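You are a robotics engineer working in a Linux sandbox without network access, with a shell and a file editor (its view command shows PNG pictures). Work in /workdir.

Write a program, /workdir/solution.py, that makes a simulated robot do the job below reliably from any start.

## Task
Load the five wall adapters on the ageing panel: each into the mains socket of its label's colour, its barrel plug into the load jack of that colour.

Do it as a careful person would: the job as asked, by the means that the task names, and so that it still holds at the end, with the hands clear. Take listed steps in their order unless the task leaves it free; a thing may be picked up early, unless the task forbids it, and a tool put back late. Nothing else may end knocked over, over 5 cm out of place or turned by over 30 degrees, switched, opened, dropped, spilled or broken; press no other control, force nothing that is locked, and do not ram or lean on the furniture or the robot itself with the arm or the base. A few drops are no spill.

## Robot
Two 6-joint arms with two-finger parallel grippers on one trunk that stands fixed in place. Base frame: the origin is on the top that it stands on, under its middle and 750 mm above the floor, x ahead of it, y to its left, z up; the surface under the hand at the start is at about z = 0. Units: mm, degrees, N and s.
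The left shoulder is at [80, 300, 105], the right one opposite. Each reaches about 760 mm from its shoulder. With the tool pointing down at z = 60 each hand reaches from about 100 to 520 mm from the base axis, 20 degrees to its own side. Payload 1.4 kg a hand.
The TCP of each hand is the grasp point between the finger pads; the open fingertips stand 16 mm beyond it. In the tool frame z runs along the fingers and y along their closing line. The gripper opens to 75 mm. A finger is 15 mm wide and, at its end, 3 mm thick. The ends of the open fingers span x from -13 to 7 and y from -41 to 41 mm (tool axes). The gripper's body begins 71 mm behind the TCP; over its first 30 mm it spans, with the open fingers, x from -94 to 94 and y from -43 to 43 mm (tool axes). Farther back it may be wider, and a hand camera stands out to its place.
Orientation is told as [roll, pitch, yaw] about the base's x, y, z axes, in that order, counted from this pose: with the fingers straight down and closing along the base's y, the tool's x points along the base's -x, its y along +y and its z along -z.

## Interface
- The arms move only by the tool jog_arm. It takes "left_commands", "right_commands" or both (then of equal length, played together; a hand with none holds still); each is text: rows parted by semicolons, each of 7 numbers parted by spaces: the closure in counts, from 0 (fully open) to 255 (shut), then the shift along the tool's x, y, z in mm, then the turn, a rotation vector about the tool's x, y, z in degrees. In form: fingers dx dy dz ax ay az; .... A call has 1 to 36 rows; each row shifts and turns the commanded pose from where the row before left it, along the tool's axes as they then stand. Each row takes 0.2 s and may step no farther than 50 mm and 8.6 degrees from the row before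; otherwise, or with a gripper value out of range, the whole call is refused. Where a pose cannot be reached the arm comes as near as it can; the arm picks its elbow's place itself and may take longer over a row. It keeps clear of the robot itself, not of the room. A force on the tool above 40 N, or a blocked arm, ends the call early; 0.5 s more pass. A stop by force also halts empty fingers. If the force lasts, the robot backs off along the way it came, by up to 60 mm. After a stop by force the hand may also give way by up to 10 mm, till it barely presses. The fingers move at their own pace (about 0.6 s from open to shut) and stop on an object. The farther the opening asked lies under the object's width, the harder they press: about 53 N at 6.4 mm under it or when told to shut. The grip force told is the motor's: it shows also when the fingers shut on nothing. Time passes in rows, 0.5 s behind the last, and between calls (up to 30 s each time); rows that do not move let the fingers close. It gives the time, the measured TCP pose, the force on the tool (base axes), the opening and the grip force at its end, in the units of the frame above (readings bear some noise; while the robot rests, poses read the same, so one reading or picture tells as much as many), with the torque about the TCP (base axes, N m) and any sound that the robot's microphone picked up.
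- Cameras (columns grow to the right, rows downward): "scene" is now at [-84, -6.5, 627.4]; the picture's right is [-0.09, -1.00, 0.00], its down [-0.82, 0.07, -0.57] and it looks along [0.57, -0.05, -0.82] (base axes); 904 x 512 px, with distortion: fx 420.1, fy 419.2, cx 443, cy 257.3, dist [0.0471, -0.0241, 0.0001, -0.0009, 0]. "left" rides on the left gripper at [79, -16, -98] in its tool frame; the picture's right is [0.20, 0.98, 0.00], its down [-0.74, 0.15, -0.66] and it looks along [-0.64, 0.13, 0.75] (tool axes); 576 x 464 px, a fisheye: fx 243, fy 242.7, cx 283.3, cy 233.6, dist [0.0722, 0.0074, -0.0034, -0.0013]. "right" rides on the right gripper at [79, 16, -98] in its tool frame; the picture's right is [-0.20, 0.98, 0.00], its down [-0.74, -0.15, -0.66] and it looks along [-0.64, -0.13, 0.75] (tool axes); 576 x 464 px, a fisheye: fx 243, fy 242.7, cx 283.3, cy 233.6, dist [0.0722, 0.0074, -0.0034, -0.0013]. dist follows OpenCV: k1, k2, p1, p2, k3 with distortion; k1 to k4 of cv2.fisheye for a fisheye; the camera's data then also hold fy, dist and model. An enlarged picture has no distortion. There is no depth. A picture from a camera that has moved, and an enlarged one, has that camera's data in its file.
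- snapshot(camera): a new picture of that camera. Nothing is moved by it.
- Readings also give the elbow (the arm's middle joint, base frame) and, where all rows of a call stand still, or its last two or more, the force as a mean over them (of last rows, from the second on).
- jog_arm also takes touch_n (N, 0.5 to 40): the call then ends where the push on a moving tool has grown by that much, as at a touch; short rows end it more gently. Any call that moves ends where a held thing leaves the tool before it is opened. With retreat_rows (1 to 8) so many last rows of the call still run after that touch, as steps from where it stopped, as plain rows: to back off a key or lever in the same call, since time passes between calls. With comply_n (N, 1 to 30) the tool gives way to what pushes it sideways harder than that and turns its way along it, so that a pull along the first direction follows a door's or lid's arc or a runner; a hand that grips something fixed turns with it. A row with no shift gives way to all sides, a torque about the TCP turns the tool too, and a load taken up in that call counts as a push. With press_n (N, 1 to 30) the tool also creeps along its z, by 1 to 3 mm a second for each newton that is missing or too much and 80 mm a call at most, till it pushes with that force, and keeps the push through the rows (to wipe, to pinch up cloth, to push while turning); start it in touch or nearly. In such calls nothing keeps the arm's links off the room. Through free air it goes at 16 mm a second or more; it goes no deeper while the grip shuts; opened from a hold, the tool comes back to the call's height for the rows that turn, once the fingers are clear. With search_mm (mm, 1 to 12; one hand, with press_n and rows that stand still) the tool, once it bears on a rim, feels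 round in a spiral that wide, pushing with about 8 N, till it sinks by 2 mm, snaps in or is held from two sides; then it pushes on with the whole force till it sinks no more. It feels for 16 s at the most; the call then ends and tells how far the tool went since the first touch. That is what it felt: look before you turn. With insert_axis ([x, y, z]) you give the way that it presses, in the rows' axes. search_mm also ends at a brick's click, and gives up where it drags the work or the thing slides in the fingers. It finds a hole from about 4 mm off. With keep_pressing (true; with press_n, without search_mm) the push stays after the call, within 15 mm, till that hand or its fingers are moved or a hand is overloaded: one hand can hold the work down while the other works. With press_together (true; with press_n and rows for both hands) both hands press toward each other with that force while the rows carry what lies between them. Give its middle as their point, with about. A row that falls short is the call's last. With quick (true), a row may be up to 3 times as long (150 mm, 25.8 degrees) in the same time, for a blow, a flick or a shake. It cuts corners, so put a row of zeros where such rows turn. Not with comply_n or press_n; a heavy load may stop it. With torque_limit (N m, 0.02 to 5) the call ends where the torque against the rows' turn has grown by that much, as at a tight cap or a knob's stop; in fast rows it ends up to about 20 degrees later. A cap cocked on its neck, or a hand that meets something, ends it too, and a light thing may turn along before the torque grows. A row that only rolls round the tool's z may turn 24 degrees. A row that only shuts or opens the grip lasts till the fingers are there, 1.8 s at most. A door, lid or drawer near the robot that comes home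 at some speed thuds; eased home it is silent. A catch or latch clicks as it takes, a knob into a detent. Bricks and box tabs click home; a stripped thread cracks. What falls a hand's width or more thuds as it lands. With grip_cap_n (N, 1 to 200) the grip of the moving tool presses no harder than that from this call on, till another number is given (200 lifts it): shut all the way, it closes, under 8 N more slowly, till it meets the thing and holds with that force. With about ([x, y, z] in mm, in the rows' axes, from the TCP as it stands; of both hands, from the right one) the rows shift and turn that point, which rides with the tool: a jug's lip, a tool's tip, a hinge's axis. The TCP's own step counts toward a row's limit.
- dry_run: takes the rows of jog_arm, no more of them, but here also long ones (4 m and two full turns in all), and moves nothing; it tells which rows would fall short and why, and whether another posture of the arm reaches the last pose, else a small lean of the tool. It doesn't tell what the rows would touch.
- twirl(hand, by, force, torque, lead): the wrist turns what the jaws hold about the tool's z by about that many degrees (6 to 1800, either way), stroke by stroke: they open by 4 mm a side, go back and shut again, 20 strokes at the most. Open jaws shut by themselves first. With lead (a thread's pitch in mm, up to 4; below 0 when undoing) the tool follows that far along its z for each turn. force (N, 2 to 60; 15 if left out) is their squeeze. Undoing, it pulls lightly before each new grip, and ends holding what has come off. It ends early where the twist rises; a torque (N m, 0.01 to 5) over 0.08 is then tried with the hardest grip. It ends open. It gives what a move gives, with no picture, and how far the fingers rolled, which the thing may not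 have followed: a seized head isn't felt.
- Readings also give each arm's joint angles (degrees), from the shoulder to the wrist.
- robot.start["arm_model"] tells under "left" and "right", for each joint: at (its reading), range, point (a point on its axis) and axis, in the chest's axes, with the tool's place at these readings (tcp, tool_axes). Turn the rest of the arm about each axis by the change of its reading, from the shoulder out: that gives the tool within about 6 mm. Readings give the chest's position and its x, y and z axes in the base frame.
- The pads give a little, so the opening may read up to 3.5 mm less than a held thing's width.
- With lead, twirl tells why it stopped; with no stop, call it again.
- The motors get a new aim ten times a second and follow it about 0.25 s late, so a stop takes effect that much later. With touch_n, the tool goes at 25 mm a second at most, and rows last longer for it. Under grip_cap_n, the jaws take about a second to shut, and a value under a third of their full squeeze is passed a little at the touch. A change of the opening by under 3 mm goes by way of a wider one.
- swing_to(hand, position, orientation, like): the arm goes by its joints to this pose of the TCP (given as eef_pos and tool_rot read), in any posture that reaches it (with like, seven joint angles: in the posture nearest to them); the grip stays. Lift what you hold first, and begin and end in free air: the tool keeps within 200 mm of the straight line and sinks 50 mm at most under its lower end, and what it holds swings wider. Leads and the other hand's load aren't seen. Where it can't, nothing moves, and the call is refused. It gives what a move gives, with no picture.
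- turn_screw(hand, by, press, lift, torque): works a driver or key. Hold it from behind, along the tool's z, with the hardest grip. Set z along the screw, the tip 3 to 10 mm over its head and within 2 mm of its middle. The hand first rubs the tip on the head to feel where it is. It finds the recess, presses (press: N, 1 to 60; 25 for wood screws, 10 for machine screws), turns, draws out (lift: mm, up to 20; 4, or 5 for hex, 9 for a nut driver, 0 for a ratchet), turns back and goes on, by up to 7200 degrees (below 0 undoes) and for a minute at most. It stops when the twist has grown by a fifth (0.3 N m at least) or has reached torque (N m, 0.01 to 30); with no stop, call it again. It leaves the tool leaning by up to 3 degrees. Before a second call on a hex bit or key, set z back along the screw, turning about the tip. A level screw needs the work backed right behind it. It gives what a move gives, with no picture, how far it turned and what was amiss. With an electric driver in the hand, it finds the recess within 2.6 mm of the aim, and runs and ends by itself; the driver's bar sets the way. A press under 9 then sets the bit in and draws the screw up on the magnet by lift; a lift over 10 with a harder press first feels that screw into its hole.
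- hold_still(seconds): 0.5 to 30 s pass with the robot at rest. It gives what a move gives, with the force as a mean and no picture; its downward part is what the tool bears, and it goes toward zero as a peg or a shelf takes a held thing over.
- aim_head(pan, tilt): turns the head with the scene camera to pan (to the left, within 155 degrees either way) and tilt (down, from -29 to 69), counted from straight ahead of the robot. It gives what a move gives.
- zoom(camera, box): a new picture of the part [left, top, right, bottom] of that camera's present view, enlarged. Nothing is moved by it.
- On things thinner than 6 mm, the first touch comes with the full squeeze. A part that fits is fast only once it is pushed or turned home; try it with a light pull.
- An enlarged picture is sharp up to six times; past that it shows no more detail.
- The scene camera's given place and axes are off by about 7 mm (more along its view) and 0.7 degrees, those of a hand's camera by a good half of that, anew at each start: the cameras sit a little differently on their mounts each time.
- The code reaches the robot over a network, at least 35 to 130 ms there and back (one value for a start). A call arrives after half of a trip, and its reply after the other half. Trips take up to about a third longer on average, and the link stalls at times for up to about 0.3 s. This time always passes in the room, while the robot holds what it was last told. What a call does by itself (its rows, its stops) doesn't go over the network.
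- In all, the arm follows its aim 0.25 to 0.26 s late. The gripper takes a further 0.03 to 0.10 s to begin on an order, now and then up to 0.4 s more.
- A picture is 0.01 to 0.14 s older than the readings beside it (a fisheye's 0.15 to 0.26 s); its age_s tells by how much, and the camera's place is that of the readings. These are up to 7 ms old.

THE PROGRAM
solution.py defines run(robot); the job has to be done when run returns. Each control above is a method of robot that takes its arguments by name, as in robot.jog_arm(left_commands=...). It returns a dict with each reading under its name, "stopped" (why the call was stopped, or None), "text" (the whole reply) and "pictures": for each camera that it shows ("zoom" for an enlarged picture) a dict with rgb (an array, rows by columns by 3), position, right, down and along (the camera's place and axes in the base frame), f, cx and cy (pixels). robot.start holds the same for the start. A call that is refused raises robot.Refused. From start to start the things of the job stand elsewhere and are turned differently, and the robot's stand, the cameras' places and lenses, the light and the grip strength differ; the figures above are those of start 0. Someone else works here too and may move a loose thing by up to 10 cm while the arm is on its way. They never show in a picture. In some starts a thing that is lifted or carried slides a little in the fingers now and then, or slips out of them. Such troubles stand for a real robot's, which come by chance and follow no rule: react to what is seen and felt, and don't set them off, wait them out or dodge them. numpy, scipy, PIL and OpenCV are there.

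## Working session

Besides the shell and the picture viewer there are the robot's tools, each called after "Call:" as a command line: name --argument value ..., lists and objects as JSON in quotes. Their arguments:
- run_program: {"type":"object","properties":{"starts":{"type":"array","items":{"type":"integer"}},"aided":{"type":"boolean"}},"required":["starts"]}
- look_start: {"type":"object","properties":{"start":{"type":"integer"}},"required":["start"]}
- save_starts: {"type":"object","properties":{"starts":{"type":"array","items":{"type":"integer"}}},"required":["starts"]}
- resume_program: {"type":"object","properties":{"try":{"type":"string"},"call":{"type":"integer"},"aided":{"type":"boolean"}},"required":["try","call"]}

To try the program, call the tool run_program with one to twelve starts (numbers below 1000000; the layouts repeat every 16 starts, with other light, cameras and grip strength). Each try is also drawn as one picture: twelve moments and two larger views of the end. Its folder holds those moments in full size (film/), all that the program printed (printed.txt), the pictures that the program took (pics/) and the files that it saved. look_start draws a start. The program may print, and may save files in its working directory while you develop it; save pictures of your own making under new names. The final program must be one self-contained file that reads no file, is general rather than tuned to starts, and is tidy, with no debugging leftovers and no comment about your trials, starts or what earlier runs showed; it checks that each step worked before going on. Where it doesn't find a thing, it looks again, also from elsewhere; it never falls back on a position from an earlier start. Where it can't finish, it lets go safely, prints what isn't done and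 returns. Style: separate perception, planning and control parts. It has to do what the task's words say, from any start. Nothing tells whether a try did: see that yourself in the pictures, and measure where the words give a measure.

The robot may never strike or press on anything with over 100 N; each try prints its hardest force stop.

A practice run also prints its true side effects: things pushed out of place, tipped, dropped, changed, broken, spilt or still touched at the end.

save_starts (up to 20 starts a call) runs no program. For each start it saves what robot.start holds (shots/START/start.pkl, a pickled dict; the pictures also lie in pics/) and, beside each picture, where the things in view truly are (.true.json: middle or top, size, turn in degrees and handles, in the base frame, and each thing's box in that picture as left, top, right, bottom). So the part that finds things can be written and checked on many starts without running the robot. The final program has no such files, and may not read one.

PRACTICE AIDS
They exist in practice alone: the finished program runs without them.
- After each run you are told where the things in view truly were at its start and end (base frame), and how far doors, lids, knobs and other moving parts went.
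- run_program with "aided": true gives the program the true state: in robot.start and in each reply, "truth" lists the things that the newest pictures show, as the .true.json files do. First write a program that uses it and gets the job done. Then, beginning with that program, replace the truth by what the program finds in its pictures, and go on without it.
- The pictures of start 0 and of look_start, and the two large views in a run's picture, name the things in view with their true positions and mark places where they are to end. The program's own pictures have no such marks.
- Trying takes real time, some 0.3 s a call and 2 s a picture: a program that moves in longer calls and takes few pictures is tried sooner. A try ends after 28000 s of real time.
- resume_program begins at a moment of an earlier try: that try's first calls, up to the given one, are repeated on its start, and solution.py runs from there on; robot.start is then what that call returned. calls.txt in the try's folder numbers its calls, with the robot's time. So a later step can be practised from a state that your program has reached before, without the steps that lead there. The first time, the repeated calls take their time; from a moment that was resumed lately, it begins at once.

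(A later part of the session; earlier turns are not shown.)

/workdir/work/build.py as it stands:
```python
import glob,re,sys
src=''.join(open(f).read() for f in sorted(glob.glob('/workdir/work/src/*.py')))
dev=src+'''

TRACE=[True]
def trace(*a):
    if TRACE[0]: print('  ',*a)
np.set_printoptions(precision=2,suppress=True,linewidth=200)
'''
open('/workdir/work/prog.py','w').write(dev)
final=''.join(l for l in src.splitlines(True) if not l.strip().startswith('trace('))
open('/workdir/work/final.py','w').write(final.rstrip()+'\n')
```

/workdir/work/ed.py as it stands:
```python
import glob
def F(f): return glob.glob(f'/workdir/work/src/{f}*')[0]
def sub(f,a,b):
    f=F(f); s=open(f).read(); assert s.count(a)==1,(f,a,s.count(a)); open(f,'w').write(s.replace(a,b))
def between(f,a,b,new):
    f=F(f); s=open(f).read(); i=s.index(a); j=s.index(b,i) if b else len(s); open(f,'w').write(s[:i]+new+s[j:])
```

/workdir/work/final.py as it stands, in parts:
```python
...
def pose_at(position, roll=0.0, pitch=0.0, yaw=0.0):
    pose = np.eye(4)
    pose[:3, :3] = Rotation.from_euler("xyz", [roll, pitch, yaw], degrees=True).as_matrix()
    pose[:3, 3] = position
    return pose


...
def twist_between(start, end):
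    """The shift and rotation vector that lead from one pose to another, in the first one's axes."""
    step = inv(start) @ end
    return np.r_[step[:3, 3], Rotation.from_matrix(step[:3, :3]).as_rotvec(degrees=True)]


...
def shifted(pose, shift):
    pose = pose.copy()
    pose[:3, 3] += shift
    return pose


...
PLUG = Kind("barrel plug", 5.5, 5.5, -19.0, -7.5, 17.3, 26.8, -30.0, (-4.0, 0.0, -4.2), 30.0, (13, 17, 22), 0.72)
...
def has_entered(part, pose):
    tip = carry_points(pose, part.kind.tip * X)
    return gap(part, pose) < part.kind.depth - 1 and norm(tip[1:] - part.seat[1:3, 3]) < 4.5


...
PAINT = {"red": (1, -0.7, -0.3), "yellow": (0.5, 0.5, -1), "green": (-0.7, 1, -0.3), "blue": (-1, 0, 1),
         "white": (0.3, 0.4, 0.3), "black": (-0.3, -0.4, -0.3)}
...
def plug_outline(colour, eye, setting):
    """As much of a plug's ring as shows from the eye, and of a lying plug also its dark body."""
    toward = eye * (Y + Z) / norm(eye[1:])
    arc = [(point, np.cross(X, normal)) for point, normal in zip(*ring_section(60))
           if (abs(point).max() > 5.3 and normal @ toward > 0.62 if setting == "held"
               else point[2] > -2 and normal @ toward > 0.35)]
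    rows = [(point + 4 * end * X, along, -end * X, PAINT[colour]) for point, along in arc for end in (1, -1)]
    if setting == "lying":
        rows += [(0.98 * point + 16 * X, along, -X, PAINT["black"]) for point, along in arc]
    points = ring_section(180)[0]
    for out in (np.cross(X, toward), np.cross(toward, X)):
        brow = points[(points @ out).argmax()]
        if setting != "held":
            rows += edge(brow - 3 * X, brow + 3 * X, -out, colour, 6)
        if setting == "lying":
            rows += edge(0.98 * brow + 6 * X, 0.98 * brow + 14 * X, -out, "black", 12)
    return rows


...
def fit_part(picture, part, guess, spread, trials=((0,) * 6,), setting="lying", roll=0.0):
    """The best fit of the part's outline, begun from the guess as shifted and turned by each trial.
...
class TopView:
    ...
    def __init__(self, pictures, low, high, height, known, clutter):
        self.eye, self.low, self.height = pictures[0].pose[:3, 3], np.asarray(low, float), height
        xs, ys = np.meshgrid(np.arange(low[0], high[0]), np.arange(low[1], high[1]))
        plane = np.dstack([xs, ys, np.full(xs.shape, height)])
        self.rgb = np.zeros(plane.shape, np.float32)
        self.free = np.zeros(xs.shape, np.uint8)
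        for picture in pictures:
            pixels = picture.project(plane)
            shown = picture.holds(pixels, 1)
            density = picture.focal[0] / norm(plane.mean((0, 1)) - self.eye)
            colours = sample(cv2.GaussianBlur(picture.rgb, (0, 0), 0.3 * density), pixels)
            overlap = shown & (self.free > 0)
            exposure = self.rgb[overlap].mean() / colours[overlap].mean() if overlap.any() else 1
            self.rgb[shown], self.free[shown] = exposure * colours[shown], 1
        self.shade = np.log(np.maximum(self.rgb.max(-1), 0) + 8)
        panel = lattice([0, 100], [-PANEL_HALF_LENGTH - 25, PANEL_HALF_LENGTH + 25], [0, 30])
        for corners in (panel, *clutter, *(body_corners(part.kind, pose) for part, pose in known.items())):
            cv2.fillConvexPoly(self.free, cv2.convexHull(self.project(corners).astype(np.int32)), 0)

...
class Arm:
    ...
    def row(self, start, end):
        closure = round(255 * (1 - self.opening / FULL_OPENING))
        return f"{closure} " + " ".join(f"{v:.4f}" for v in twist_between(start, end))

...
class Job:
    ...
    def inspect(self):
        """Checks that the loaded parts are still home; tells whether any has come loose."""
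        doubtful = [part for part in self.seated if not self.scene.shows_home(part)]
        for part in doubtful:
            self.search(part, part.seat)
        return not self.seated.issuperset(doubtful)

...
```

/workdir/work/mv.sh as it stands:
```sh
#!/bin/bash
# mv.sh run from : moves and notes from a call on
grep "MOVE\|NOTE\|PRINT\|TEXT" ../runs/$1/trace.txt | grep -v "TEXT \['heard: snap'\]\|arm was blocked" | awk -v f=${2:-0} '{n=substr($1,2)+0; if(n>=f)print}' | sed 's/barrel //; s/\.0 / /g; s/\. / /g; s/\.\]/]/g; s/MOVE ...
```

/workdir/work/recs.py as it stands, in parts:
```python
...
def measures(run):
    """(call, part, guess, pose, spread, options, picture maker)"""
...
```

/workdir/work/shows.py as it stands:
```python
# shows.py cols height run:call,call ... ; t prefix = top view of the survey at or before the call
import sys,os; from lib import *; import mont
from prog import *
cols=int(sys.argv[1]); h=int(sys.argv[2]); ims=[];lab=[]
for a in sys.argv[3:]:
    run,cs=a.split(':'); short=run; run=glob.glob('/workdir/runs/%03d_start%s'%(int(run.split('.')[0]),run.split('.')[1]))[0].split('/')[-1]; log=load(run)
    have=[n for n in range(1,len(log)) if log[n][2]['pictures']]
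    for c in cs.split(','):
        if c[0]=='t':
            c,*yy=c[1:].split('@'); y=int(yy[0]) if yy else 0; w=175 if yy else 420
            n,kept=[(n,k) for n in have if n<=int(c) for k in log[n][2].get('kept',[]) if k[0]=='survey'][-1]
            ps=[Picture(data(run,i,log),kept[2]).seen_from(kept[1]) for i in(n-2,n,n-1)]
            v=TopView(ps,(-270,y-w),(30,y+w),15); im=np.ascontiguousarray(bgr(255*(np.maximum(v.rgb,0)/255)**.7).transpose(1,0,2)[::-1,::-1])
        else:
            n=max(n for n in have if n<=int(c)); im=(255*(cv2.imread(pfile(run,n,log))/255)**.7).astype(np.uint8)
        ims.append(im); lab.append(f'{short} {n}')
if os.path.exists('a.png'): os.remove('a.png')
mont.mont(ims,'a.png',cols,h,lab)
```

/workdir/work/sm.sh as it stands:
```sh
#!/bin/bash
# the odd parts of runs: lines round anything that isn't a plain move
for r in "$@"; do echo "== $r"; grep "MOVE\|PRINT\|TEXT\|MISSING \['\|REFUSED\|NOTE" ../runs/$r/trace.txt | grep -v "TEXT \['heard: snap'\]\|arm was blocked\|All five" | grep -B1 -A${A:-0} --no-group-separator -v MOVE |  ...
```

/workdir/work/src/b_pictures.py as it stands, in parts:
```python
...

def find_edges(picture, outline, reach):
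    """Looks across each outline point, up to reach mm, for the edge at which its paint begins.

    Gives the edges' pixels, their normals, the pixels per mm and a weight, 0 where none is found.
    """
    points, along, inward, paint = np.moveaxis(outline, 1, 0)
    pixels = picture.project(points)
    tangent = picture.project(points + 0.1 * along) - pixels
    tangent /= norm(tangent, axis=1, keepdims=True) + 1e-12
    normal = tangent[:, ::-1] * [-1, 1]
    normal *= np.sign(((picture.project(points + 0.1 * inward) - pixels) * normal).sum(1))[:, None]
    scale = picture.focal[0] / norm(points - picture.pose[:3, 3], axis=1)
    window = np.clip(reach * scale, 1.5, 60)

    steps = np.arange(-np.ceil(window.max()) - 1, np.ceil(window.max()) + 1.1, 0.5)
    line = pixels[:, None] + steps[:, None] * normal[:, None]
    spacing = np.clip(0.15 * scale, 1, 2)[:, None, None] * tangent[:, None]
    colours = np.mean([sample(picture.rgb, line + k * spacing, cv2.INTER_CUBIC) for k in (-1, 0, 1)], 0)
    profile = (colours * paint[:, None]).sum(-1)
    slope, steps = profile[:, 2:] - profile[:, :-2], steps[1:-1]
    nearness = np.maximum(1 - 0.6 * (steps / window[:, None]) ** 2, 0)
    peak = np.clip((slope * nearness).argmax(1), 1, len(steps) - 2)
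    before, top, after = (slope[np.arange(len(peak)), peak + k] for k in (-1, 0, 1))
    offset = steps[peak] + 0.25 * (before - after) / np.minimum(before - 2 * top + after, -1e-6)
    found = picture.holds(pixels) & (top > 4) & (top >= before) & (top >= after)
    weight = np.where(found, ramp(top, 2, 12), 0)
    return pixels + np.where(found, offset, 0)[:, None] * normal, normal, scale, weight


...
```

Call:
run_program --starts '[214,219,224,229,233,238]' --aided true

```text
start 214: the program ran to its end; ended at 828 s after 741 calls; force stops 0; side effects: none; picture: runs/036_start214/film.png
truly, at the start (base frame, mm): red-label adapter lead middle [250.0, 37.0, 4.0]; red-label wall adapter middle [336.0, 88.0, 13.0], turned -79.0 degrees; red-ring barrel plug middle [357.0, 33.0, 6.0], turned -79.0 degrees; yellow-label adapter lead middle [276.0, 249.0, 4.0]; yellow-label wall adapter middle [364.0, 295.0, 13.0], turned -82.0 degrees; yellow-ring barrel plug middle [382.0, 239.0, 6.0], turned -82.0 degrees; green-label adapter lead middle [213.0, -197.0, 4.0]; green-label wall adapter middle [306.0, -159.0, 13.0], turned -88.0 degrees; green-ring barrel plug middle [318.0, -217.0, 6.0], turned -88.0 degrees; blue-label adapter lead middle [247.0, -262.0, 4.0]; blue-label wall adapter middle [345.0, -284.0, 13.0], turned -122.0 degrees; blue-ring barrel plug middle [323.0, -338.0, 6.0], turned -122.0 degrees; white-label adapter lead middle [212.0, -52.0, 4.0]; white-label wall adapter middle [312.0, -41.0, 13.0], turned -104.0 degrees; white-ring barrel plug middle [308.0, -100.0, 6.0], turned -104.0 degrees; green terminal block middle [339.0, 443.0, 19.0], turned 0.0 degrees
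truly, at the end (base frame, mm): red-label adapter lead middle [309.0, 169.0, 21.0]; red-label wall adapter middle [398.0, 200.0, 42.0], turned -90.0 degrees; red-ring barrel plug middle [412.0, 148.0, 42.0], turned -90.0 degrees; yellow-label adapter lead middle [308.0, 56.0, 21.0]; yellow-label wall adapter middle [397.0, 86.0, 42.0], turned -90.0 degrees; yellow-ring barrel plug middle [412.0, 34.0, 42.0], turned -90.0 degrees; green-label adapter lead middle [325.0, -91.0, 20.0]; green-label wall adapter middle [398.0, -28.0, 42.0], turned -90.0 degrees; green-ring barrel plug middle [412.0, -80.0, 42.0], turned -90.0 degrees; blue-label adapter lead middle [326.0, -135.0, 28.0]; blue-label wall adapter middle [397.0, -142.0, 42.0], turned -90.0 degrees; blue-ring barrel plug middle [412.0, -194.0, 42.0], turned 153.0 degrees; white-label adapter lead middle [309.0, -281.0, 21.0]; white-label wall adapter middle [397.0, -256.0, 42.0], turned -90.0 degrees; white-ring barrel plug middle [412.0, -308.0, 42.0], turned -90.0 degrees; green terminal block middle [339.0, 443.0, 19.0], turned 0.0 degrees
All five adapters and their plugs are home.
real 1846s cpu 59s calls 742

start 219: the program ran to its end; ended at 913 s after 771 calls; force stops 0; side effects: none; picture: runs/036_start219/film.png
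truly, at the start (base frame, mm): red-label adapter lead middle [201.0, 189.0, 4.0]; red-label wall adapter middle [301.0, 196.0, 13.0], turned -106.0 degrees; red-ring barrel plug middle [295.0, 137.0, 6.0], turned -106.0 degrees; yellow-label adapter lead middle [234.0, 238.0, 4.0]; yellow-label wall adapter middle [298.0, 316.0, 13.0], turned -59.0 degrees; yellow-ring barrel plug middle [336.0, 272.0, 6.0], turned -59.0 degrees; green-label adapter lead middle [232.0, -137.0, 4.0]; green-label wall adapter middle [300.0, -63.0, 13.0], turned -63.0 degrees; green-ring barrel plug middle [336.0, -110.0, 6.0], turned -63.0 degrees; blue-label adapter lead middle [246.0, -190.0, 4.0]; blue-label wall adapter middle [346.0, -186.0, 13.0], turned -107.0 degrees; blue-ring barrel plug middle [339.0, -245.0, 6.0], turned -107.0 degrees; white-label adapter lead middle [238.0, 55.0, 4.0]; white-label wall adapter middle [335.0, 79.0, 13.0], turned -96.0 degrees; white-ring barrel plug middle [340.0, 20.0, 6.0], turned -96.0 degrees; burn-in chart middle [629.0, 241.0, 94.0], turned -94.0 degrees
truly, at the end (base frame, mm): red-label adapter lead middle [340.0, 232.0, 33.0]; red-label wall adapter middle [397.0, 300.0, 42.0], turned -90.0 degrees; red-ring barrel plug middle [412.0, 248.0, 42.0], turned -90.0 degrees; yellow-label adapter lead middle [319.0, 172.0, 32.0]; yellow-label wall adapter middle [397.0, 186.0, 42.0], turned -90.0 degrees; yellow-ring barrel plug middle [412.0, 134.0, 42.0], turned 98.0 degrees; green-label adapter lead middle [327.0, 6.0, 20.0]; green-label wall adapter middle [397.0, 72.0, 42.0], turned -90.0 degrees; green-ring barrel plug middle [412.0, 20.0, 42.0], turned -90.0 degrees; blue-label adapter lead middle [338.0, -49.0, 22.0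]; blue-label wall adapter middle [397.0, -42.0, 42.0], turned -90.0 degrees; blue-ring barrel plug middle [412.0, -94.0, 42.0], turned -90.0 degrees; white-label adapter lead middle [311.0, -172.0, 20.0]; white-label wall adapter middle [397.0, -156.0, 42.0], turned -90.0 degrees; white-ring barrel plug middle [412.0, -208.0, 42.0], turned -90.0 degrees; green terminal block middle [339.0, 543.0, 19.0], turned 0.0 degrees
All five adapters and their plugs are home.
real 1993s cpu 64s calls 772

start 224: the program ran to its end; ended at 997 s after 1259 calls; force stops 0; side effects: none; picture: runs/036_start224/film.png
truly, at the start (base frame, mm): red-label adapter lead middle [250.0, 28.0, 4.0]; red-label wall adapter middle [335.0, 80.0, 13.0], turned -78.0 degrees; red-ring barrel plug middle [357.0, 25.0, 6.0], turned -78.0 degrees; yellow-label adapter lead middle [209.0, 183.0, 4.0]; yellow-label wall adapter middle [295.0, 235.0, 13.0], turned -79.0 degrees; yellow-ring barrel plug middle [316.0, 180.0, 6.0], turned -79.0 degrees; green-label adapter lead middle [185.0, -170.0, 4.0]; green-label wall adapter middle [282.0, -148.0, 13.0], turned -97.0 degrees; green-ring barrel plug middle [285.0, -207.0, 6.0], turned -97.0 degrees; blue-label adapter lead middle [228.0, -363.0, 4.0]; blue-label wall adapter middle [303.0, -297.0, 13.0], turned -68.0 degrees; blue-ring barrel plug middle [334.0, -347.0, 6.0], turned -68.0 degrees; white-label adapter lead middle [265.0, -93.0, 3.0]; white-label wall adapter middle [350.0, -51.0, 13.0], turned -75.0 degrees; white-ring barrel plug middle [375.0, -104.0, 6.0], turned -75.0 degrees; green terminal block middle [339.0, 443.0, 19.0], turned 0.0 degrees
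truly, at the end (base frame, mm): red-label adapter lead middle [309.0, 169.0, 21.0]; red-label wall adapter middle [398.0, 200.0, 42.0], turned -90.0 degrees; red-ring barrel plug middle [412.0, 148.0, 42.0], turned -90.0 degrees; yellow-label adapter lead middle [308.0, 59.0, 22.0]; yellow-label wall adapter middle [398.0, 86.0, 42.0], turned -90.0 degrees; yellow-ring barrel plug middle [412.0, 34.0, 42.0], turned -90.0 degrees; green-label adapter lead middle [309.0, -58.0, 21.0]; green-label wall adapter middle [398.0, -28.0, 42.0], turned -90.0 degrees; green-ring barrel plug middle [412.0, -80.0, 42.0], turned -90.0 degrees; blue-label adapter lead middle [309.0, -177.0, 20.0]; blue-label wall adapter middle [398.0, -142.0, 42.0], turned -90.0 degrees; blue-ring barrel plug middle [412.0, -194.0, 42.0], turned -90.0 degrees; white-label adapter lead middle [318.0, -296.0, 33.0]; white-label wall adapter middle [398.0, -256.0, 42.0], turned -90.0 degrees; white-ring barrel plug middle [412.0, -308.0, 42.0], turned 90.0 degrees; copper rod coil middle [275.0, 445.0, 23.0], turned -90.0 degrees
All five adapters and their plugs are home.
real 2207s cpu 103s calls 1260

start 229: the program ran to its end; ended at 715 s after 672 calls; force stops 0; side effects: none; picture: runs/036_start229/film.png
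truly, at the start (base frame, mm): red-label adapter lead middle [250.0, 88.0, 4.0]; red-label wall adapter middle [346.0, 114.0, 13.0], turned -95.0 degrees; red-ring barrel plug middle [352.0, 56.0, 6.0], turned -95.0 degrees; yellow-label adapter lead middle [253.0, 313.0, 4.0]; yellow-label wall adapter middle [349.0, 285.0, 13.0], turned -126.0 degrees; yellow-ring barrel plug middle [324.0, 232.0, 6.0], turned -126.0 degrees; green-label adapter lead middle [258.0, -201.0, 4.0]; green-label wall adapter middle [341.0, -145.0, 13.0], turned -76.0 degrees; green-ring barrel plug middle [365.0, -199.0, 6.0], turned -76.0 degrees; blue-label adapter lead middle [200.0, -362.0, 4.0]; blue-label wall adapter middle [262.0, -284.0, 13.0], turned -58.0 degrees; blue-ring barrel plug middle [301.0, -328.0, 6.0], turned -58.0 degrees; white-label adapter lead middle [220.0, -77.0, 4.0]; white-label wall adapter middle [297.0, -13.0, 13.0], turned -70.0 degrees; white-ring barrel plug middle [327.0, -63.0, 6.0], turned -70.0 degrees; green terminal block middle [339.0, 443.0, 19.0], turned 0.0 degrees
truly, at the end (base frame, mm): red-label adapter lead middle [309.0, 169.0, 21.0]; red-label wall adapter middle [397.0, 200.0, 42.0], turned -90.0 degrees; red-ring barrel plug middle [412.0, 148.0, 42.0], turned -90.0 degrees; yellow-label adapter lead middle [308.0, 58.0, 22.0]; yellow-label wall adapter middle [398.0, 86.0, 42.0], turned -90.0 degrees; yellow-ring barrel plug middle [412.0, 34.0, 42.0], turned -90.0 degrees; green-label adapter lead middle [309.0, -58.0, 21.0]; green-label wall adapter middle [397.0, -28.0, 42.0], turned -90.0 degrees; green-ring barrel plug middle [412.0, -80.0, 42.0], turned -90.0 degrees; blue-label adapter lead middle [309.0, -179.0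, 20.0]; blue-label wall adapter middle [397.0, -142.0, 42.0], turned -90.0 degrees; blue-ring barrel plug middle [412.0, -194.0, 42.0], turned -90.0 degrees; white-label adapter lead middle [309.0, -284.0, 21.0]; white-label wall adapter middle [397.0, -256.0, 42.0], turned -90.0 degrees; white-ring barrel plug middle [412.0, -308.0, 42.0], turned -90.0 degrees; copper rod coil middle [275.0, 445.0, 23.0], turned -90.0 degrees
All five adapters and their plugs are home.
real 1546s cpu 55s calls 673

start 233: the program ran to its end; ended at 780 s after 676 calls; force stops 0; side effects: none; picture: runs/036_start233/film.png
truly, at the start (base frame, mm): red-label adapter lead middle [231.0, 120.0, 4.0]; red-label wall adapter middle [325.0, 154.0, 13.0], turned -90.0 degrees; red-ring barrel plug middle [335.0, 96.0, 6.0], turned -90.0 degrees; yellow-label adapter lead middle [231.0, 252.0, 4.0]; yellow-label wall adapter middle [317.0, 303.0, 13.0], turned -79.0 degrees; yellow-ring barrel plug middle [338.0, 248.0, 6.0], turned -79.0 degrees; green-label adapter lead middle [253.0, -143.0, 4.0]; green-label wall adapter middle [334.0, -83.0, 13.0], turned -73.0 degrees; green-ring barrel plug middle [361.0, -136.0, 6.0], turned -73.0 degrees; blue-label adapter lead middle [203.0, -329.0, 4.0]; blue-label wall adapter middle [272.0, -257.0, 13.0], turned -63.0 degrees; blue-ring barrel plug middle [308.0, -304.0, 6.0], turned -63.0 degrees; white-label adapter lead middle [262.0, 7.0, 4.0]; white-label wall adapter middle [358.0, 36.0, 13.0], turned -93.0 degrees; white-ring barrel plug middle [365.0, -22.0, 6.0], turned -93.0 degrees; green terminal block middle [339.0, 493.0, 19.0], turned 0.0 degrees
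truly, at the end (base frame, mm): red-label adapter lead middle [309.0, 219.0, 21.0]; red-label wall adapter middle [397.0, 250.0, 42.0], turned -90.0 degrees; red-ring barrel plug middle [412.0, 198.0, 42.0], turned -90.0 degrees; yellow-label adapter lead middle [308.0, 108.0, 22.0]; yellow-label wall adapter middle [398.0, 136.0, 42.0], turned -90.0 degrees; yellow-ring barrel plug middle [412.0, 84.0, 42.0], turned -90.0 degrees; green-label adapter lead middle [309.0, -9.0, 21.0]; green-label wall adapter middle [397.0, 22.0, 42.0], turned -90.0 degrees; green-ring barrel plug middle [412.0, -30.0, 42.0], turned -90.0 degrees; blue-label adapter lead middle [310.0, -130.0, 20.0]; blue-label wall adapter middle [397.0, -92.0, 42.0], turned -90.0 degrees; blue-ring barrel plug middle [412.0, -144.0, 42.0], turned -90.0 degrees; white-label adapter lead middle [309.0, -236.0, 20.0]; white-label wall adapter middle [397.0, -206.0, 42.0], turned -90.0 degrees; white-ring barrel plug middle [412.0, -258.0, 42.0], turned -90.0 degrees; green terminal block middle [339.0, 493.0, 19.0], turned 0.0 degrees
All five adapters and their plugs are home.
real 1686s cpu 54s calls 677

start 238: the program ran to its end; ended at 778 s after 698 calls; force stops 0; side effects: none; picture: runs/036_start238/film.png
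truly, at the start (base frame, mm): red-label adapter lead middle [195.0, 126.0, 4.0]; red-label wall adapter middle [274.0, 187.0, 13.0], turned -72.0 degrees; red-ring barrel plug middle [302.0, 135.0, 6.0], turned -72.0 degrees; yellow-label adapter lead middle [256.0, 327.0, 4.0]; yellow-label wall adapter middle [334.0, 389.0, 13.0], turned -71.0 degrees; yellow-ring barrel plug middle [362.0, 337.0, 6.0], turned -71.0 degrees; green-label adapter lead middle [234.0, -105.0, 4.0]; green-label wall adapter middle [330.0, -80.0, 13.0], turned -94.0 degrees; green-ring barrel plug middle [336.0, -139.0, 6.0], turned -94.0 degrees; blue-label adapter lead middle [261.0, -255.0, 4.0]; blue-label wall adapter middle [354.0, -218.0, 13.0], turned -88.0 degrees; blue-ring barrel plug middle [366.0, -276.0, 6.0], turned -88.0 degrees; white-label adapter lead middle [225.0, -27.0, 4.0]; white-label wall adapter middle [298.0, 41.0, 13.0], turned -66.0 degrees; white-ring barrel plug middle [331.0, -8.0, 6.0], turned -66.0 degrees; burn-in chart middle [622.0, 224.0, 94.0], turned -93.0 degrees
truly, at the end (base frame, mm): red-label adapter lead middle [309.0, 269.0, 21.0]; red-label wall adapter middle [397.0, 300.0, 42.0], turned -90.0 degrees; red-ring barrel plug middle [412.0, 248.0, 42.0], turned -90.0 degrees; yellow-label adapter lead middle [308.0, 157.0, 22.0]; yellow-label wall adapter middle [397.0, 186.0, 42.0], turned -90.0 degrees; yellow-ring barrel plug middle [412.0, 134.0, 42.0], turned -90.0 degrees; green-label adapter lead middle [309.0, 52.0, 23.0]; green-label wall adapter middle [397.0, 72.0, 42.0], turned -90.0 degrees; green-ring barrel plug middle [412.0, 20.0, 42.0], turned 20.0 degrees; blue-label adapter lead middle [310.0, -80.0, 20.0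]; blue-label wall adapter middle [397.0, -42.0, 42.0], turned -90.0 degrees; blue-ring barrel plug middle [412.0, -94.0, 42.0], turned -90.0 degrees; white-label adapter lead middle [309.0, -187.0, 20.0]; white-label wall adapter middle [397.0, -156.0, 42.0], turned -90.0 degrees; white-ring barrel plug middle [412.0, -208.0, 42.0], turned -90.0 degrees; green terminal block middle [339.0, 543.0, 19.0], turned 0.0 degrees
All five adapters and their plugs are home.
real 1670s cpu 60s calls 699
```

```bash
cd /workdir/work; N=50 ./sm.sh 036_start224; N=14 ./sm.sh 036_start214 036_start219 036_start229 036_start233 036_start238
```

```text
== 036_start224
[779] white plug right [-310 -109] 138 -> [-190 -180] 0 grip 10 8 8 0 0 
[784] not there
[784] search white plug [-310 -108.82]
[806] found (([-89.1 , -66.69, 4.75]), ([0.46, 0.15, -5.93]))
[1038] green plug right [-141 -151] -54 -> [-17 -30] 0 grip 30 0 8 0 0 
[1055]  green plug has turned in the fingers.
[1071] green plug right [-141 -151] -60 -> [-17 -30] 0 grip 25 -3 8 0 0 
[1085]  green plug has turned in the fingers.
== 036_start214
[552] green plug right [-111 -170] 42 -> [-17 -30] 0 grip 30 0 8 0 0 *
[568]  green plug has turned in the fingers.
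[681] blue plug right [-183 -194] -114 -> [-153 -128] -57 grip 0 -50 22 180 0 
[688] pinch 0.5 [-163.71 -148.28 14.44]
[689] towed 0.5 [-180.57 -88.7 20.11]
== 036_start219
[396] yellow adapter left [-136 355] 10 -> [-32 136] 0 grip 25 0 8 0 0 
[418]  yellow adapter has slid too far in the fingers.
[680] blue plug right [-158 -233] -112 -> [-141 -144] -56 grip 0 -70 22 180 0 
[687] pinch 0.5 [-135.9 -164.44 15.83]
[688] towed 0.5 [-178.89 -87.07 21.04]
== 036_start229
== 036_start233
== 036_start238
[549] green plug right [-93 -183] -54 -> [-135 2] -27 grip 0 -50 22 180 0 
[556] pinch 0 [-127.04 -147.02 16.13]
[557] towed 0 [-178.8 21.36 21.65]
```

```bash
cd /workdir/work; N=70 ./mv.sh 036_start224 0; N=12 ./mv.sh 036_start238 400
```

```text
[38] yellow adapter left [-135 283] 12 -> [-135 360] 0 grip 25 0 8 0 0 
[66] yellow plug left [-113 230] -8 -> [-135 300] 0 grip 30 0 8 0 0 
[94] red adapter left [-94 129] 14 -> [-32 250] 0 grip 25 0 8 0 0 
[144] red plug left [-72 80] -34 -> [-17 198] 0 grip 30 0 8 0 0 
[193] blue plug right [-95 -298] 26 -> [-135 -380] 0 grip 30 0 8 0 0 
[222] blue adapter right [-127 -250] 22 -> [-135 -320] 0 grip 25 0 8 0 0 
[593] white adapter right [-82 -2] 16 -> [-32 -206] 0 grip 25 0 8 0 0 
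[779] white plug right [-310 -109] 138 -> [-190 -180] 0 grip 10 8 8 0 0 
[784] not there
[784] search white plug [-310 -108]
[806] found (([-89 , -66, 4]), ([0, 0, -5]))
[812] white plug right [-89 -67] -6 -> [-17 -258] 0 grip 30 0 4 0 0 
[861] yellow plug left [-138 296] -4 -> [-120 84] -20 grip 30 0 8 0 0 *
[891] yellow adapter left [-139 354] 10 -> [-32 136] 0 grip 25 0 8 0 0 
[942] yellow plug left [-123 95] -24 -> [-17 84] 0 grip 30 0 8 0 0 *
[985] green adapter right [-148 -99] -6 -> [-32 22] 0 grip 25 0 8 0 0 
[1038] green plug right [-141 -151] -54 -> [-17 -30] 0 grip 30 0 8 0 0 
[1055]  green plug has turned in the fingers.
[1071] green plug right [-141 -151] -60 -> [-17 -30] 0 grip 25 -3 8 0 0 
[1085]  green plug has turned in the fingers.
[1102] green plug left [-143 -151] -60 -> [-120 -30] -20 grip 35 8 4 0 0 
[1130] green plug right [-122 -30] -20 -> [-17 -30] 0 grip 30 0 4 0 0 *
[1173] blue adapter right [-143 -321] 4 -> [-32 -92] 0 grip 25 0 8 0 0 
[1220] blue plug right [-144 -330] -82 -> [-17 -144] 0 grip 30 0 8 0 0 
[1259] PRINT All five adapters and their plugs are home.
[406] yellow adapter left [-139 355] 12 -> [-32 136] 0 grip 25 0 8 0 0 
[454] yellow plug left [-125 99] -10 -> [-17 84] 0 grip 30 0 8 0 0 *
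[497] green adapter left [-102 -129] -2 -> [-32 22] 0 grip 25 0 8 0 0 
[549] green plug right [-93 -183] -54 -> [-135 2] -27 grip 0 -50 22 180 0 
[556] pinch 0 [-127 -147 16]
[557] towed 0 [-178 21 21]
[566] green plug right [-127 -11] 42 -> [-17 -30] 0 grip 30 0 8 0 0 *
[609] blue adapter right [-141 -321] 4 -> [-32 -92] 0 grip 25 0 8 0 0 
[659] blue plug right [-141 -332] -86 -> [-17 -144] 0 grip 30 0 8 0 0 
[698] PRINT All five adapters and their plugs are home.
```

```bash
cd /workdir/work; grep "detect 7" ../runs/036_start224/trace.txt | awk '{k=$1; l[k]=$0; if(!(k in s)){s[k]=1;o[n++]=k}} END{for(i=0;i<n;i++)print l[o[i]]}' | head -20; awk '{n=substr($1,2)+0; if((n>=1049 && n<=1056)||(n>=1080&&n<=1086))print}' ../runs/036_start224/trace.txt | grep "measure\|width"| cut -c1-150;  awk '{n=substr($1,2)+0; if((n>=562 && n<=569))print}' ../runs/036_start214/trace.txt | grep "measure\|width"| cut -c1-150; python3 shows.py 3 330 36.224:t260@-50,1052,1055,1085 36.214:565,568
```

```text
[34] detect 7 [-310. -108.82 138. ] 0.76
[63] detect 7 [-310. -108.82 138. ] 0.76
[69] detect 7 [-112.76 232.12 -2. ] 0.94
[92] detect 7 [-310. -108.82 138. ] 0.76
[142] detect 7 [-310. -108.82 138. ] 0.76
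[147] detect 7 [-68.84 81.18 -26. ] 0.9
[189] detect 7 [-310. -108.8 138. ] 0.76
[196] detect 7 [-93.62 -298.84 22. ] 0.76
[219] detect 7 [-310. -109.52 138. ] 0.76
[248] detect 7 [-310. -108.8 138. ] 0.76
[640] detect 7 [-310. -108.82 138. ] 0.76
[782] detect 7 [-237.64 -167.98 -30. ] 0.54
[788] detect 7 [-298.32 -85.12 104. ] 0.79
[792] detect 7 [-303.66 -113.5 -124. ] 0.6
[797] detect 7 [-185.36 -125.5 152. ] 0.74
[805] detect 7 [-90. -65.54 2. ] 0.56
[810] detect 7 [-141.66 -378.86 4. ] 0.79
[815] detect 7 [-90.08 -67.05 -4. ] 0.81
[858] detect 7 [-141.66 -379. 4. ] 0.79
[864] detect 7 [-137.02 299.18 2. ] 0.93
[1049] measure lying 1 0.8 [-137.49 -149.88 5.73] [0.27 -0.23 -51.29] [0.17 -0.1 -0.02 -0.19 -0.06 -0.16]
[1052] measure lying 1 0.48 [-137.25 -149.7 5.61] [-3.66 -0.38 -51.41] [0.74 -0.04 -0.07 -3.94 -0.07 0.15]
[1052] measure lying 27 0.6 [-137.58 -149.1 5.86] [-2.21 -0.44 -51.43] [0.08 0.08 0.18 -2.49 -0.12 0.13]
[1053] width 9.9
[1055] measure held 1 0.0 [-137.64 -150.25 6.17] [0.04 -0.15 -50.98] [0. 0. 0. 0. -0. -0.]
[1055] measure held 54 0.0 [-137.64 -150.25 6.17] [0.04 -0.15 -50.98] [0. 0. 0. 0. -0. -0.]
[1082] measure lying 1 0.57 [-137.52 -150.67 3.62] [-0.38 -0.94 -57.94] [0.8 0.51 -0.26 -1.55 -0.26 -0.29]
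[1082] measure lying 27 0.6 [-137.94 -150.22 3.92] [-0.73 -0.83 -57.49] [0.21 0.4 0.05 -1.9 -0.15 0.17]
[1083] width 9.9
[1085] measure held 1 0.05 [-137.08 -150.88 2.07] [1.56 -1. -57.46] [-0.02 0. -0.1 0. -0. -0. ]
[1085] measure held 54 0.05 [-137.1 -150.86 2.08] [1.56 -1.09 -57.46] [-0.04 0. -0.09 0. -0.1 -0. ]
[562] measure lying 1 0.86 [-107.39 -172.06 1.33] [-1.16 -1.79 30.81] [-0.36 -0.31 0.11 -0.43 -0.15 -0.19]
[565] measure lying 1 0.66 [-105.94 -172.87 1.25] [-3.26 -1.76 31.25] [-0.5 -0.4 -0.08 -2.25 -0.12 0.06]
[565] measure lying 27 0.75 [-105.93 -172.85 1.23] [-4.36 -1.9 31.03] [-0.49 -0.39 -0.11 -3.36 -0.25 -0.17]
[566] width 9.7
[568] measure held 1 0.14 [-106.92 -172.7 3.46] [0.58 -0.97 31.26] [0.02 -0. 0.16 -0. -0. 0. ]
[568] measure held 54 0.18 [-101.81 -169.57 0.72] [0.58 -2.48 31.25] [5.97 -0. -2.68 -0. -1.5 0. ]Traceback (most recent call last):
  File "/workdir/work/shows.py", line 13, in <module>
    v=TopView(ps,(-270,y-w),(30,y+w),15); im=np.ascontiguousarray(bgr(255*(np.maximum(v.rgb,0)/255)**.7).transpose(1,0,2)[::-1,::-1])
TypeError: TopView.__init__() missing 2 required positional arguments: 'known' and 'clutter'
```

View /workdir/work/a.png

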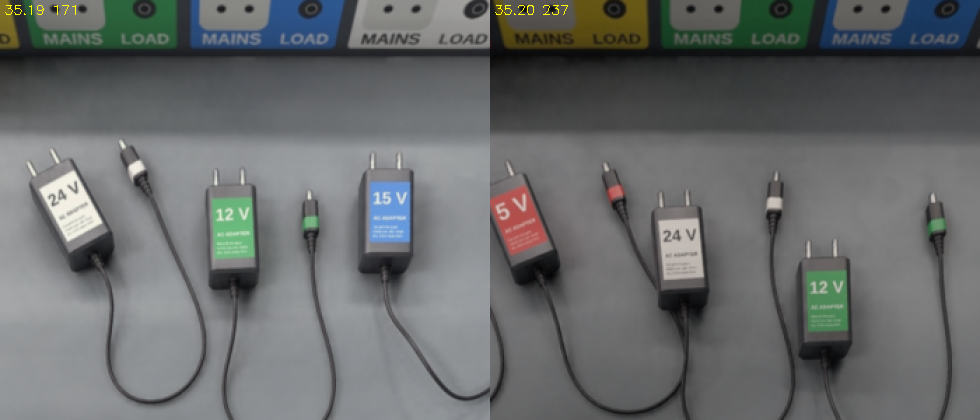

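```bash
cd /workdir/work; sed -i 's/(30,y+w),15)/(30,y+w),15,{},())/; s/(-270,y-w)/(-340,y-w)/' shows.py; python3 shows.py 3 330 36.224:t260@-50,1052,1055,1085 36.214:565,568
```

```text
(no output)
```

View /workdir/work/a.png

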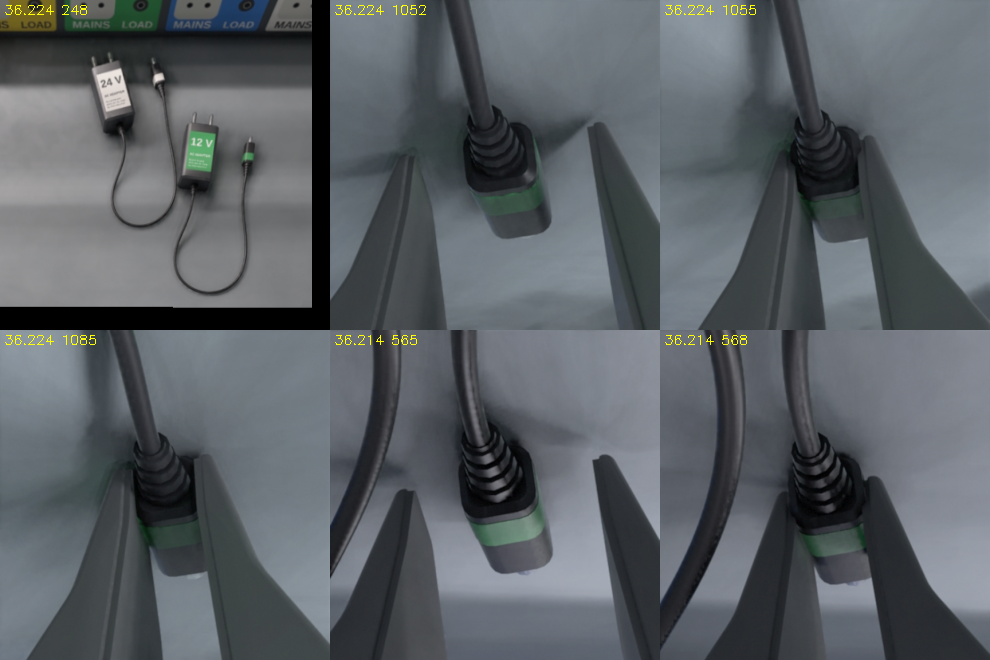

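```bash
cd /workdir/work; cat recs.py lib.py | head -60; cat t_sur.py | head -30; ls ../runs | tr '\n' ' '; ls ../shots | wc -l
```

```text
from prog import *; from lib import *; import prog, mont, os
TRACE[0]=False
def measures(run):
    """(call, part, guess, pose, spread, options, picture maker)"""
    log=load(run); z=None
    for n,l in enumerate(log):
        for k in l[2].get('kept',[]):
            if k[0]=='zoom': z=(n,k)
            if k[0]=='measure':
                part=Part(k[1],ADAPTER if k[2]=='adapter' else PLUG)
                yield z[0],part,k[3],k[4],k[5],k[6],(lambda z=z:Picture(data(run,z[0],log),z[1][2]).seen_from(z[1][1]))
def draw(p,pose,sets,half=38,size=460):
    c=p.project(pose[:3,3]); s=p.focal[0]/norm(pose[:3,3]-p.pose[:3,3]); k=size/(2*half*s)
    M=np.array([[k,0,size/2-k*c[0]],[0,k,size/2-k*c[1]]])
    im=cv2.warpAffine(bgr((np.maximum(p.rgb,0)/255)**.6*255),M,(size,size),flags=cv2.INTER_CUBIC)
    for pts,col in sets:
        for u in p.project(carry_points(pose,pts)): cv2.circle(im,tuple((M@np.r_[u,1]).round().astype(int)),1,col,-1)
    return im
def show(ims,lab,cols=4):
    if os.path.exists('a.png'): os.remove('a.png')
    mont.mont(ims,'a.png',cols,None,lab)
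import pickle,json,glob,cv2,numpy as np
from PIL import Image
def load(run):
    return pickle.load(open(f'/workdir/runs/{run}/log.pkl','rb'))
def pfile(run,n,log=None):
    log=log or load(run)
    fs=sorted(glob.glob(f'/workdir/runs/{run}/pics/*.png'),key=lambda f:int(f.split('/')[-1].split('_')[0]))
    ns=[i for i,l in enumerate(log) if i and l[2]['pictures']]
    return fs[len(fs)-len(ns)+ns.index(n)]
def data(run,n,log=None):
    log=log or load(run); (c,p),=[(c,p) for c,p in log[n][2]['pictures'].items()][:1]
    d=dict(p); d['rgb']=np.array(Image.open(pfile(run,n,log)).convert('RGB')); return d
def data0(run,c,log=None):
    log=log or load(run); d=dict(log[0][2]['pictures'][c]); d['rgb']=np.array(Image.open(f'/workdir/runs/{run}/pics/000_{c}.png').convert('RGB')); return d
def tname(part): return part.colour+('-label wall adapter' if part.kind.name=='adapter' else '-ring barrel plug')
def bgr(rgb,g=1): return np.ascontiguousarray(np.clip(rgb[...,::-1]*g,0,255).astype(np.uint8))
class Replay:
    class Refused(Exception): pass
    def __init__(s,run):
        s.run=run; s.L=load(run); s.n=0; s.start=dict(s.L[0][2],pictures={c:data0(run,c,s.L) for c in s.L[0][2]['pictures']}); s.truth={}; s.last=s.start
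    def trace(s,*a): pass
    def __getattr__(s,name):
        def g(**kw):
            s.n+=1; l=s.L[s.n]; assert l[0]==name,(s.n,l[0],name); r=dict(l[2])
            if r['pictures']:
                r['pictures']={list(r['pictures'])[0]:data(s.run,s.n,s.L)}
                for t in r.get('truth') or []: s.truth[t['name']]=t
            if 'time' in r: s.last=r
            return r
        return g
# every survey of the given runs against the truth
import sys,prog; from prog import *; from lib import *
def surveys(run):
    log=load(run); truth={}
    for n,l in enumerate(log):
        for t in l[2].get('truth') or []: truth[t['name']]=t
        for kept in l[2].get('kept',[]):
            if kept[0]=='survey': yield n,log,kept,dict(truth)
def shift_of(run):
    log=load(run)
    for l in log[::-1]:
        for t in l[2].get('truth') or []:
            if t['name'].endswith('wall adapter') and abs(t['centre'][2]-42)<1.5 and abs(t['centre'][0]-397.4)<1.5:
                return pose_at([-429.4,Part(t['name'].split('-')[0],ADAPTER).seat[1,3]-t['centre'][1],0])
def true_pose(B,t,q): return B@pose_at(t['centre'],yaw=t['yaw']+90)
if __name__=='__main__':
    sc={}
    prog.trace=lambda *a: sc.__setitem__(a[1],a[3]) if a[0]=='detect' else None
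    E={ADAPTER:[],PLUG:[]}
    for run in sys.argv[1:]:
        B=shift_of(run)
        for n,log,kept,truth in surveys(run):
            ps=[Picture(data(run,i,log),kept[2]).seen_from(kept[1]) for i in(n-2,n-1,n)]
            want=[p for p in PARTS if p not in kept[3]]; sc.clear()
            got=detect_parts(ps,want,kept[3],BENCH_LOW,BENCH_HIGH)
            for q in want:
                T=true_pose(B,truth[tname(q)],q)
                if q not in got: print(run,n,q,'MISSED',sc.get(str(q)),T[:3,3].round(),round(angles_of(T)[2])); continue
                e=twist_between(T,got[q])[[0,1,5]]
                if norm(e[:2])>8 or abs(e[2])>25: print(run,n,q,'OFF',e.round(),sc[str(q)],T[:3,3].round(),round(angles_of(T)[2]),got[q][:2,3].round())
002_start0 003_start0 004_start0 005_start1 006_start0 007_start0 008_start0 008_start11 008_start15 008_start5 009_start0 010_start0 011_start0 011_start1 012_start0 012_start12 012_start2 012_start3 013_start2 013_start3 013_start4 013_start5 013_start6 013_start7 013_start8 013_start9 014_start7 014_start9 015_start0 015_start1 015_start10 015_start11 015_start12 015_start13 015_start14 015_start15 016_start20 016_start22 016_start27 016_start38 016_start43 016_start6 017_start43 018_start38 019_start43 020_start38 021_start43 022_start43 023_start17 023_start18 023_start19 023_start21 023_start54 023_start59 023_start70 023_start75 028_start70 029_start43 030_start1003 031_start17 031_start19 031_start20 031_start70 032_start17 032_start19 032_start20 032_start70 033_start19 034_start19 035_start19 035_start20 036_start214 036_start219 036_start224 036_start229 036_start233 036_start238 96
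```

```bash
cd /workdir/work; python3 - <<'E'
from ed import *
sub('c_','''        self.shade = np.log(''','''        self.rgb[self.free == 0] = np.median(pictures[0].rgb)
        self.shade = np.log(''')
E
python3 build.py; cat > t_held.py <<'E'
from recs import *; import sys,inspect
src=inspect.getsource(prog.find_edges)
def variant(a,b):
    d={}; assert a in src; exec(src.replace(a,b),prog.__dict__,d); return d['find_edges']
line="slope, steps = profile[:, 2:] - profile[:, :-2], steps[1:-1]"
V={'old':prog.find_edges,
   'blur.1':variant(line,"blur = max(0.1 * np.median(scale), 0.5); profile = 2 * blur * cv2.GaussianBlur(profile, (0, 1), 2 * np.sqrt(blur**2-.24), sigmaY=.01); "+line),
   'blur.15':variant(line,"blur = max(0.15 * np.median(scale), 0.5); profile = 1.4*blur * cv2.GaussianBlur(profile, (0, 1), 2 * np.sqrt(blur**2-.24), sigmaY=.01); "+line),
   'x2':variant(line,"profile=2*profile; "+line)}
R=[]
for run in sys.argv[1:]:
    seen=set()
    for n,part,guess,pose,spread,opt,mk in measures(run):
        if part.kind is not PLUG or opt.get('setting')!='held' or n in seen: continue
        seen.add(n)
        if has_entered(part,shifted(guess,2*X)): continue
        p=mk(); row=[]
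        for k,f in V.items():
            prog.find_edges=f; a=fit_part(p,part,guess,spread,**opt); b=fit_part(p,part,guess@pose_at([0,0,5]),spread,**opt)
            if k=='old': ref=a.pose
            row.append((a.share,b.share,*twist_between(ref,a.pose)[[0,2]]))
        R.append(row)
        if row[0][0]<.6: print(run,n,part.colour,round(p.focal[0]/norm(guess[:3,3]-p.pose[:3,3]),1),np.array(row)[:,0],np.array(row)[:,3])
R=np.array(R); print(len(R)); print('share',R[:,:,0].mean(0),'<.72',(R[:,:,0]<.72).mean(0),'wrong share',R[:,:,1].mean(0),(R[:,:,1]>.72).mean(0),'dx',R[:,:,2].mean(0),R[:,:,2].std(0),'dz',R[:,:,3].mean(0),R[:,:,3].std(0))
E
time python3 t_held.py $(cd ../runs; ls -d 036_* 023_start{17,19,21,54,59,75})
```

```text
023_start17 685 green 10.7 [0.05 0.68 0.45 0.82] [0.   0.06 0.05 0.09]
023_start17 692 green 10.7 [0.   0.91 0.64 0.91] [0.   0.07 0.02 0.07]
023_start17 721 green 10.5 [0.32 0.86 0.86 0.95] [ 0.   -0.    0.01  0.  ]
023_start54 569 green 10.6 [0.45 0.86 0.82 0.91] [ 0. -0.  0.  0.]
023_start59 827 blue 11.3 [0.45 0.45 0.45 0.73] [ 0.   -0.02  0.    0.08]
023_start75 870 blue 11.2 [0.23 0.23 0.18 0.27] [ 0.   -0.04 -0.04  0.14]
023_start75 963 blue 11.2 [0.18 0.18 0.09 0.23] [ 0.   -0.05 -0.07  0.01]
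036_start214 568 green 11.5 [0.14 0.91 0.95 0.95] [-0.   -0.03 -0.03 -0.03]
036_start214 575 green 11.5 [0.09 0.95 0.95 1.  ] [ 0.   -0.05 -0.04 -0.04]
036_start214 600 green 11.1 [0.45 1.   0.91 0.91] [0.   0.01 0.01 0.01]
036_start219 387 yellow 10.9 [0.   0.95 0.   0.  ] [0.   1.25 0.   0.  ]
036_start224 1055 green 10.9 [0.   0.36 0.32 0.5 ] [ 0.   -0.04 -0.04 -0.03]
036_start224 1062 green 10.9 [0.05 0.45 0.27 0.55] [0.   0.01 0.   0.02]
036_start224 1085 green 10.7 [0.05 0.64 0.36 0.73] [0.   0.01 0.   0.01]
036_start224 1092 green 10.7 [0.09 0.59 0.23 0.68] [-0.    0.01 -0.    0.02]
036_start224 1121 green 11.2 [0.5  0.64 0.73 0.73] [ 0.   -0.04 -0.06 -0.04]
036_start224 1146 green 10.9 [0.32 0.91 0.95 1.  ] [ 0.  0.  0. -0.]
036_start229 553 green 11.3 [0.41 0.91 0.95 0.95] [ 0.   -0.01 -0.01 -0.02]
036_start233 557 green 11.1 [0.45 0.73 0.68 0.82] [0.   0.04 0.04 0.04]
299
share [0.89 0.93 0.9  0.94] <.72 [0.07 0.03 0.05 0.02] wrong share [0.15 0.16 0.13 0.2 ] [0. 0. 0. 0.] dx [ 0. -0. -0. -0.] [0.   0.02 0.02 0.01] dz [-0.    0.01 -0.    0.  ] [0.   0.07 0.1  0.02]
real	0m18.658s
user	0m18.293s
sys	0m0.292s
```

```bash
cd /workdir/work; python3 - <<'E'
from ed import *
sub('c_','''    rows = [(point + 4 * end * X, along, -end * X, PAINT[colour]) for point, along in arc for end in (1, -1)]
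''','''    paint = np.multiply(PAINT[colour], 2.2 if setting == "held" else 1)  # the fingers' shade dims the ring
    rows = [(point + 4 * end * X, along, -end * X, paint) for point, along in arc for end in (1, -1)]
''')
E
python3 build.py; cat ../runs/036_*/trace.txt ../runs/023_*{17,19,21,54,59,75}/trace.txt ../runs/01[56]*/trace.txt| grep "in socket" | awk '{k=$4" "$5; n[k]++; s=$NF; if(s<0.5)l[k]++; if(!(k in m)||s<m[k])m[k]=s} END{for(k in n)print k,n[k],l[k]+0,m[k]}' | sort; cat t_scene.py | head -30
```

```text
blue adapter 52 0 0.88
blue barrel 52 12 0.04
green adapter 52 0 0.96
green barrel 52 1 0.42
red adapter 52 0 0.9
red barrel 52 0 0.52
white adapter 54 0 0.87
white barrel 55 2 0.19
yellow adapter 52 0 0.94
yellow barrel 52 3 0.46
from prog import *
import pickle,json,time
TRACE[0]=False
for s in range(16):
    st=pickle.load(open(f'../shots/{s}/start.pkl','rb')); d=st['pictures']['scene']
    tr={x['name']:x for x in json.load(open(f'../shots/{s}/pics/000_scene.true.json'))['things']}
    t=time.time();p=Picture(d,white_balance(d['rgb'])); cam=search_scene_camera(p); B=p.pose@inv(cam); t1=time.time()-t
    out=[]
    for side in('left','right'):
        h=Picture(st['pictures'][side],white_balance(st['pictures'][side]['rgb'])); c=search_hand_camera(h,inv(B)@h.pose)
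        out.append(None if c is None else np.round(twist_between(inv(B)@h.pose,c),1))
    t2=time.time()-t-t1
    E=[]
    for k,n,o in((ADAPTER,'-label wall adapter',3.5),(PLUG,'-ring barrel plug',2)):
        v=TopView([p.seen_from(cam)],(-330,-480),(20,480),2*k.half_height)
        for c in COLOURS:
            q=detect(v,Part(c,k))
            if q is None: E.append('none');continue
            if k is ADAPTER: A=dict(globals().get('A',{}),**{c:q})
            e=carry_points(B@q,[o,0,0])-tr[c+n]['centre']; E.append(f"{e[0]:.0f},{e[1]:.0f},{angles_of(B@q)[2]-tr[c+n]['yaw']-90:.0f}")
    print(s,B[:3,3].round(),angles_of(B).round(1),*out,f'{t1:.1f} {t2:.1f} {time.time()-t-t1-t2:.1f}\n     ',*E)
```

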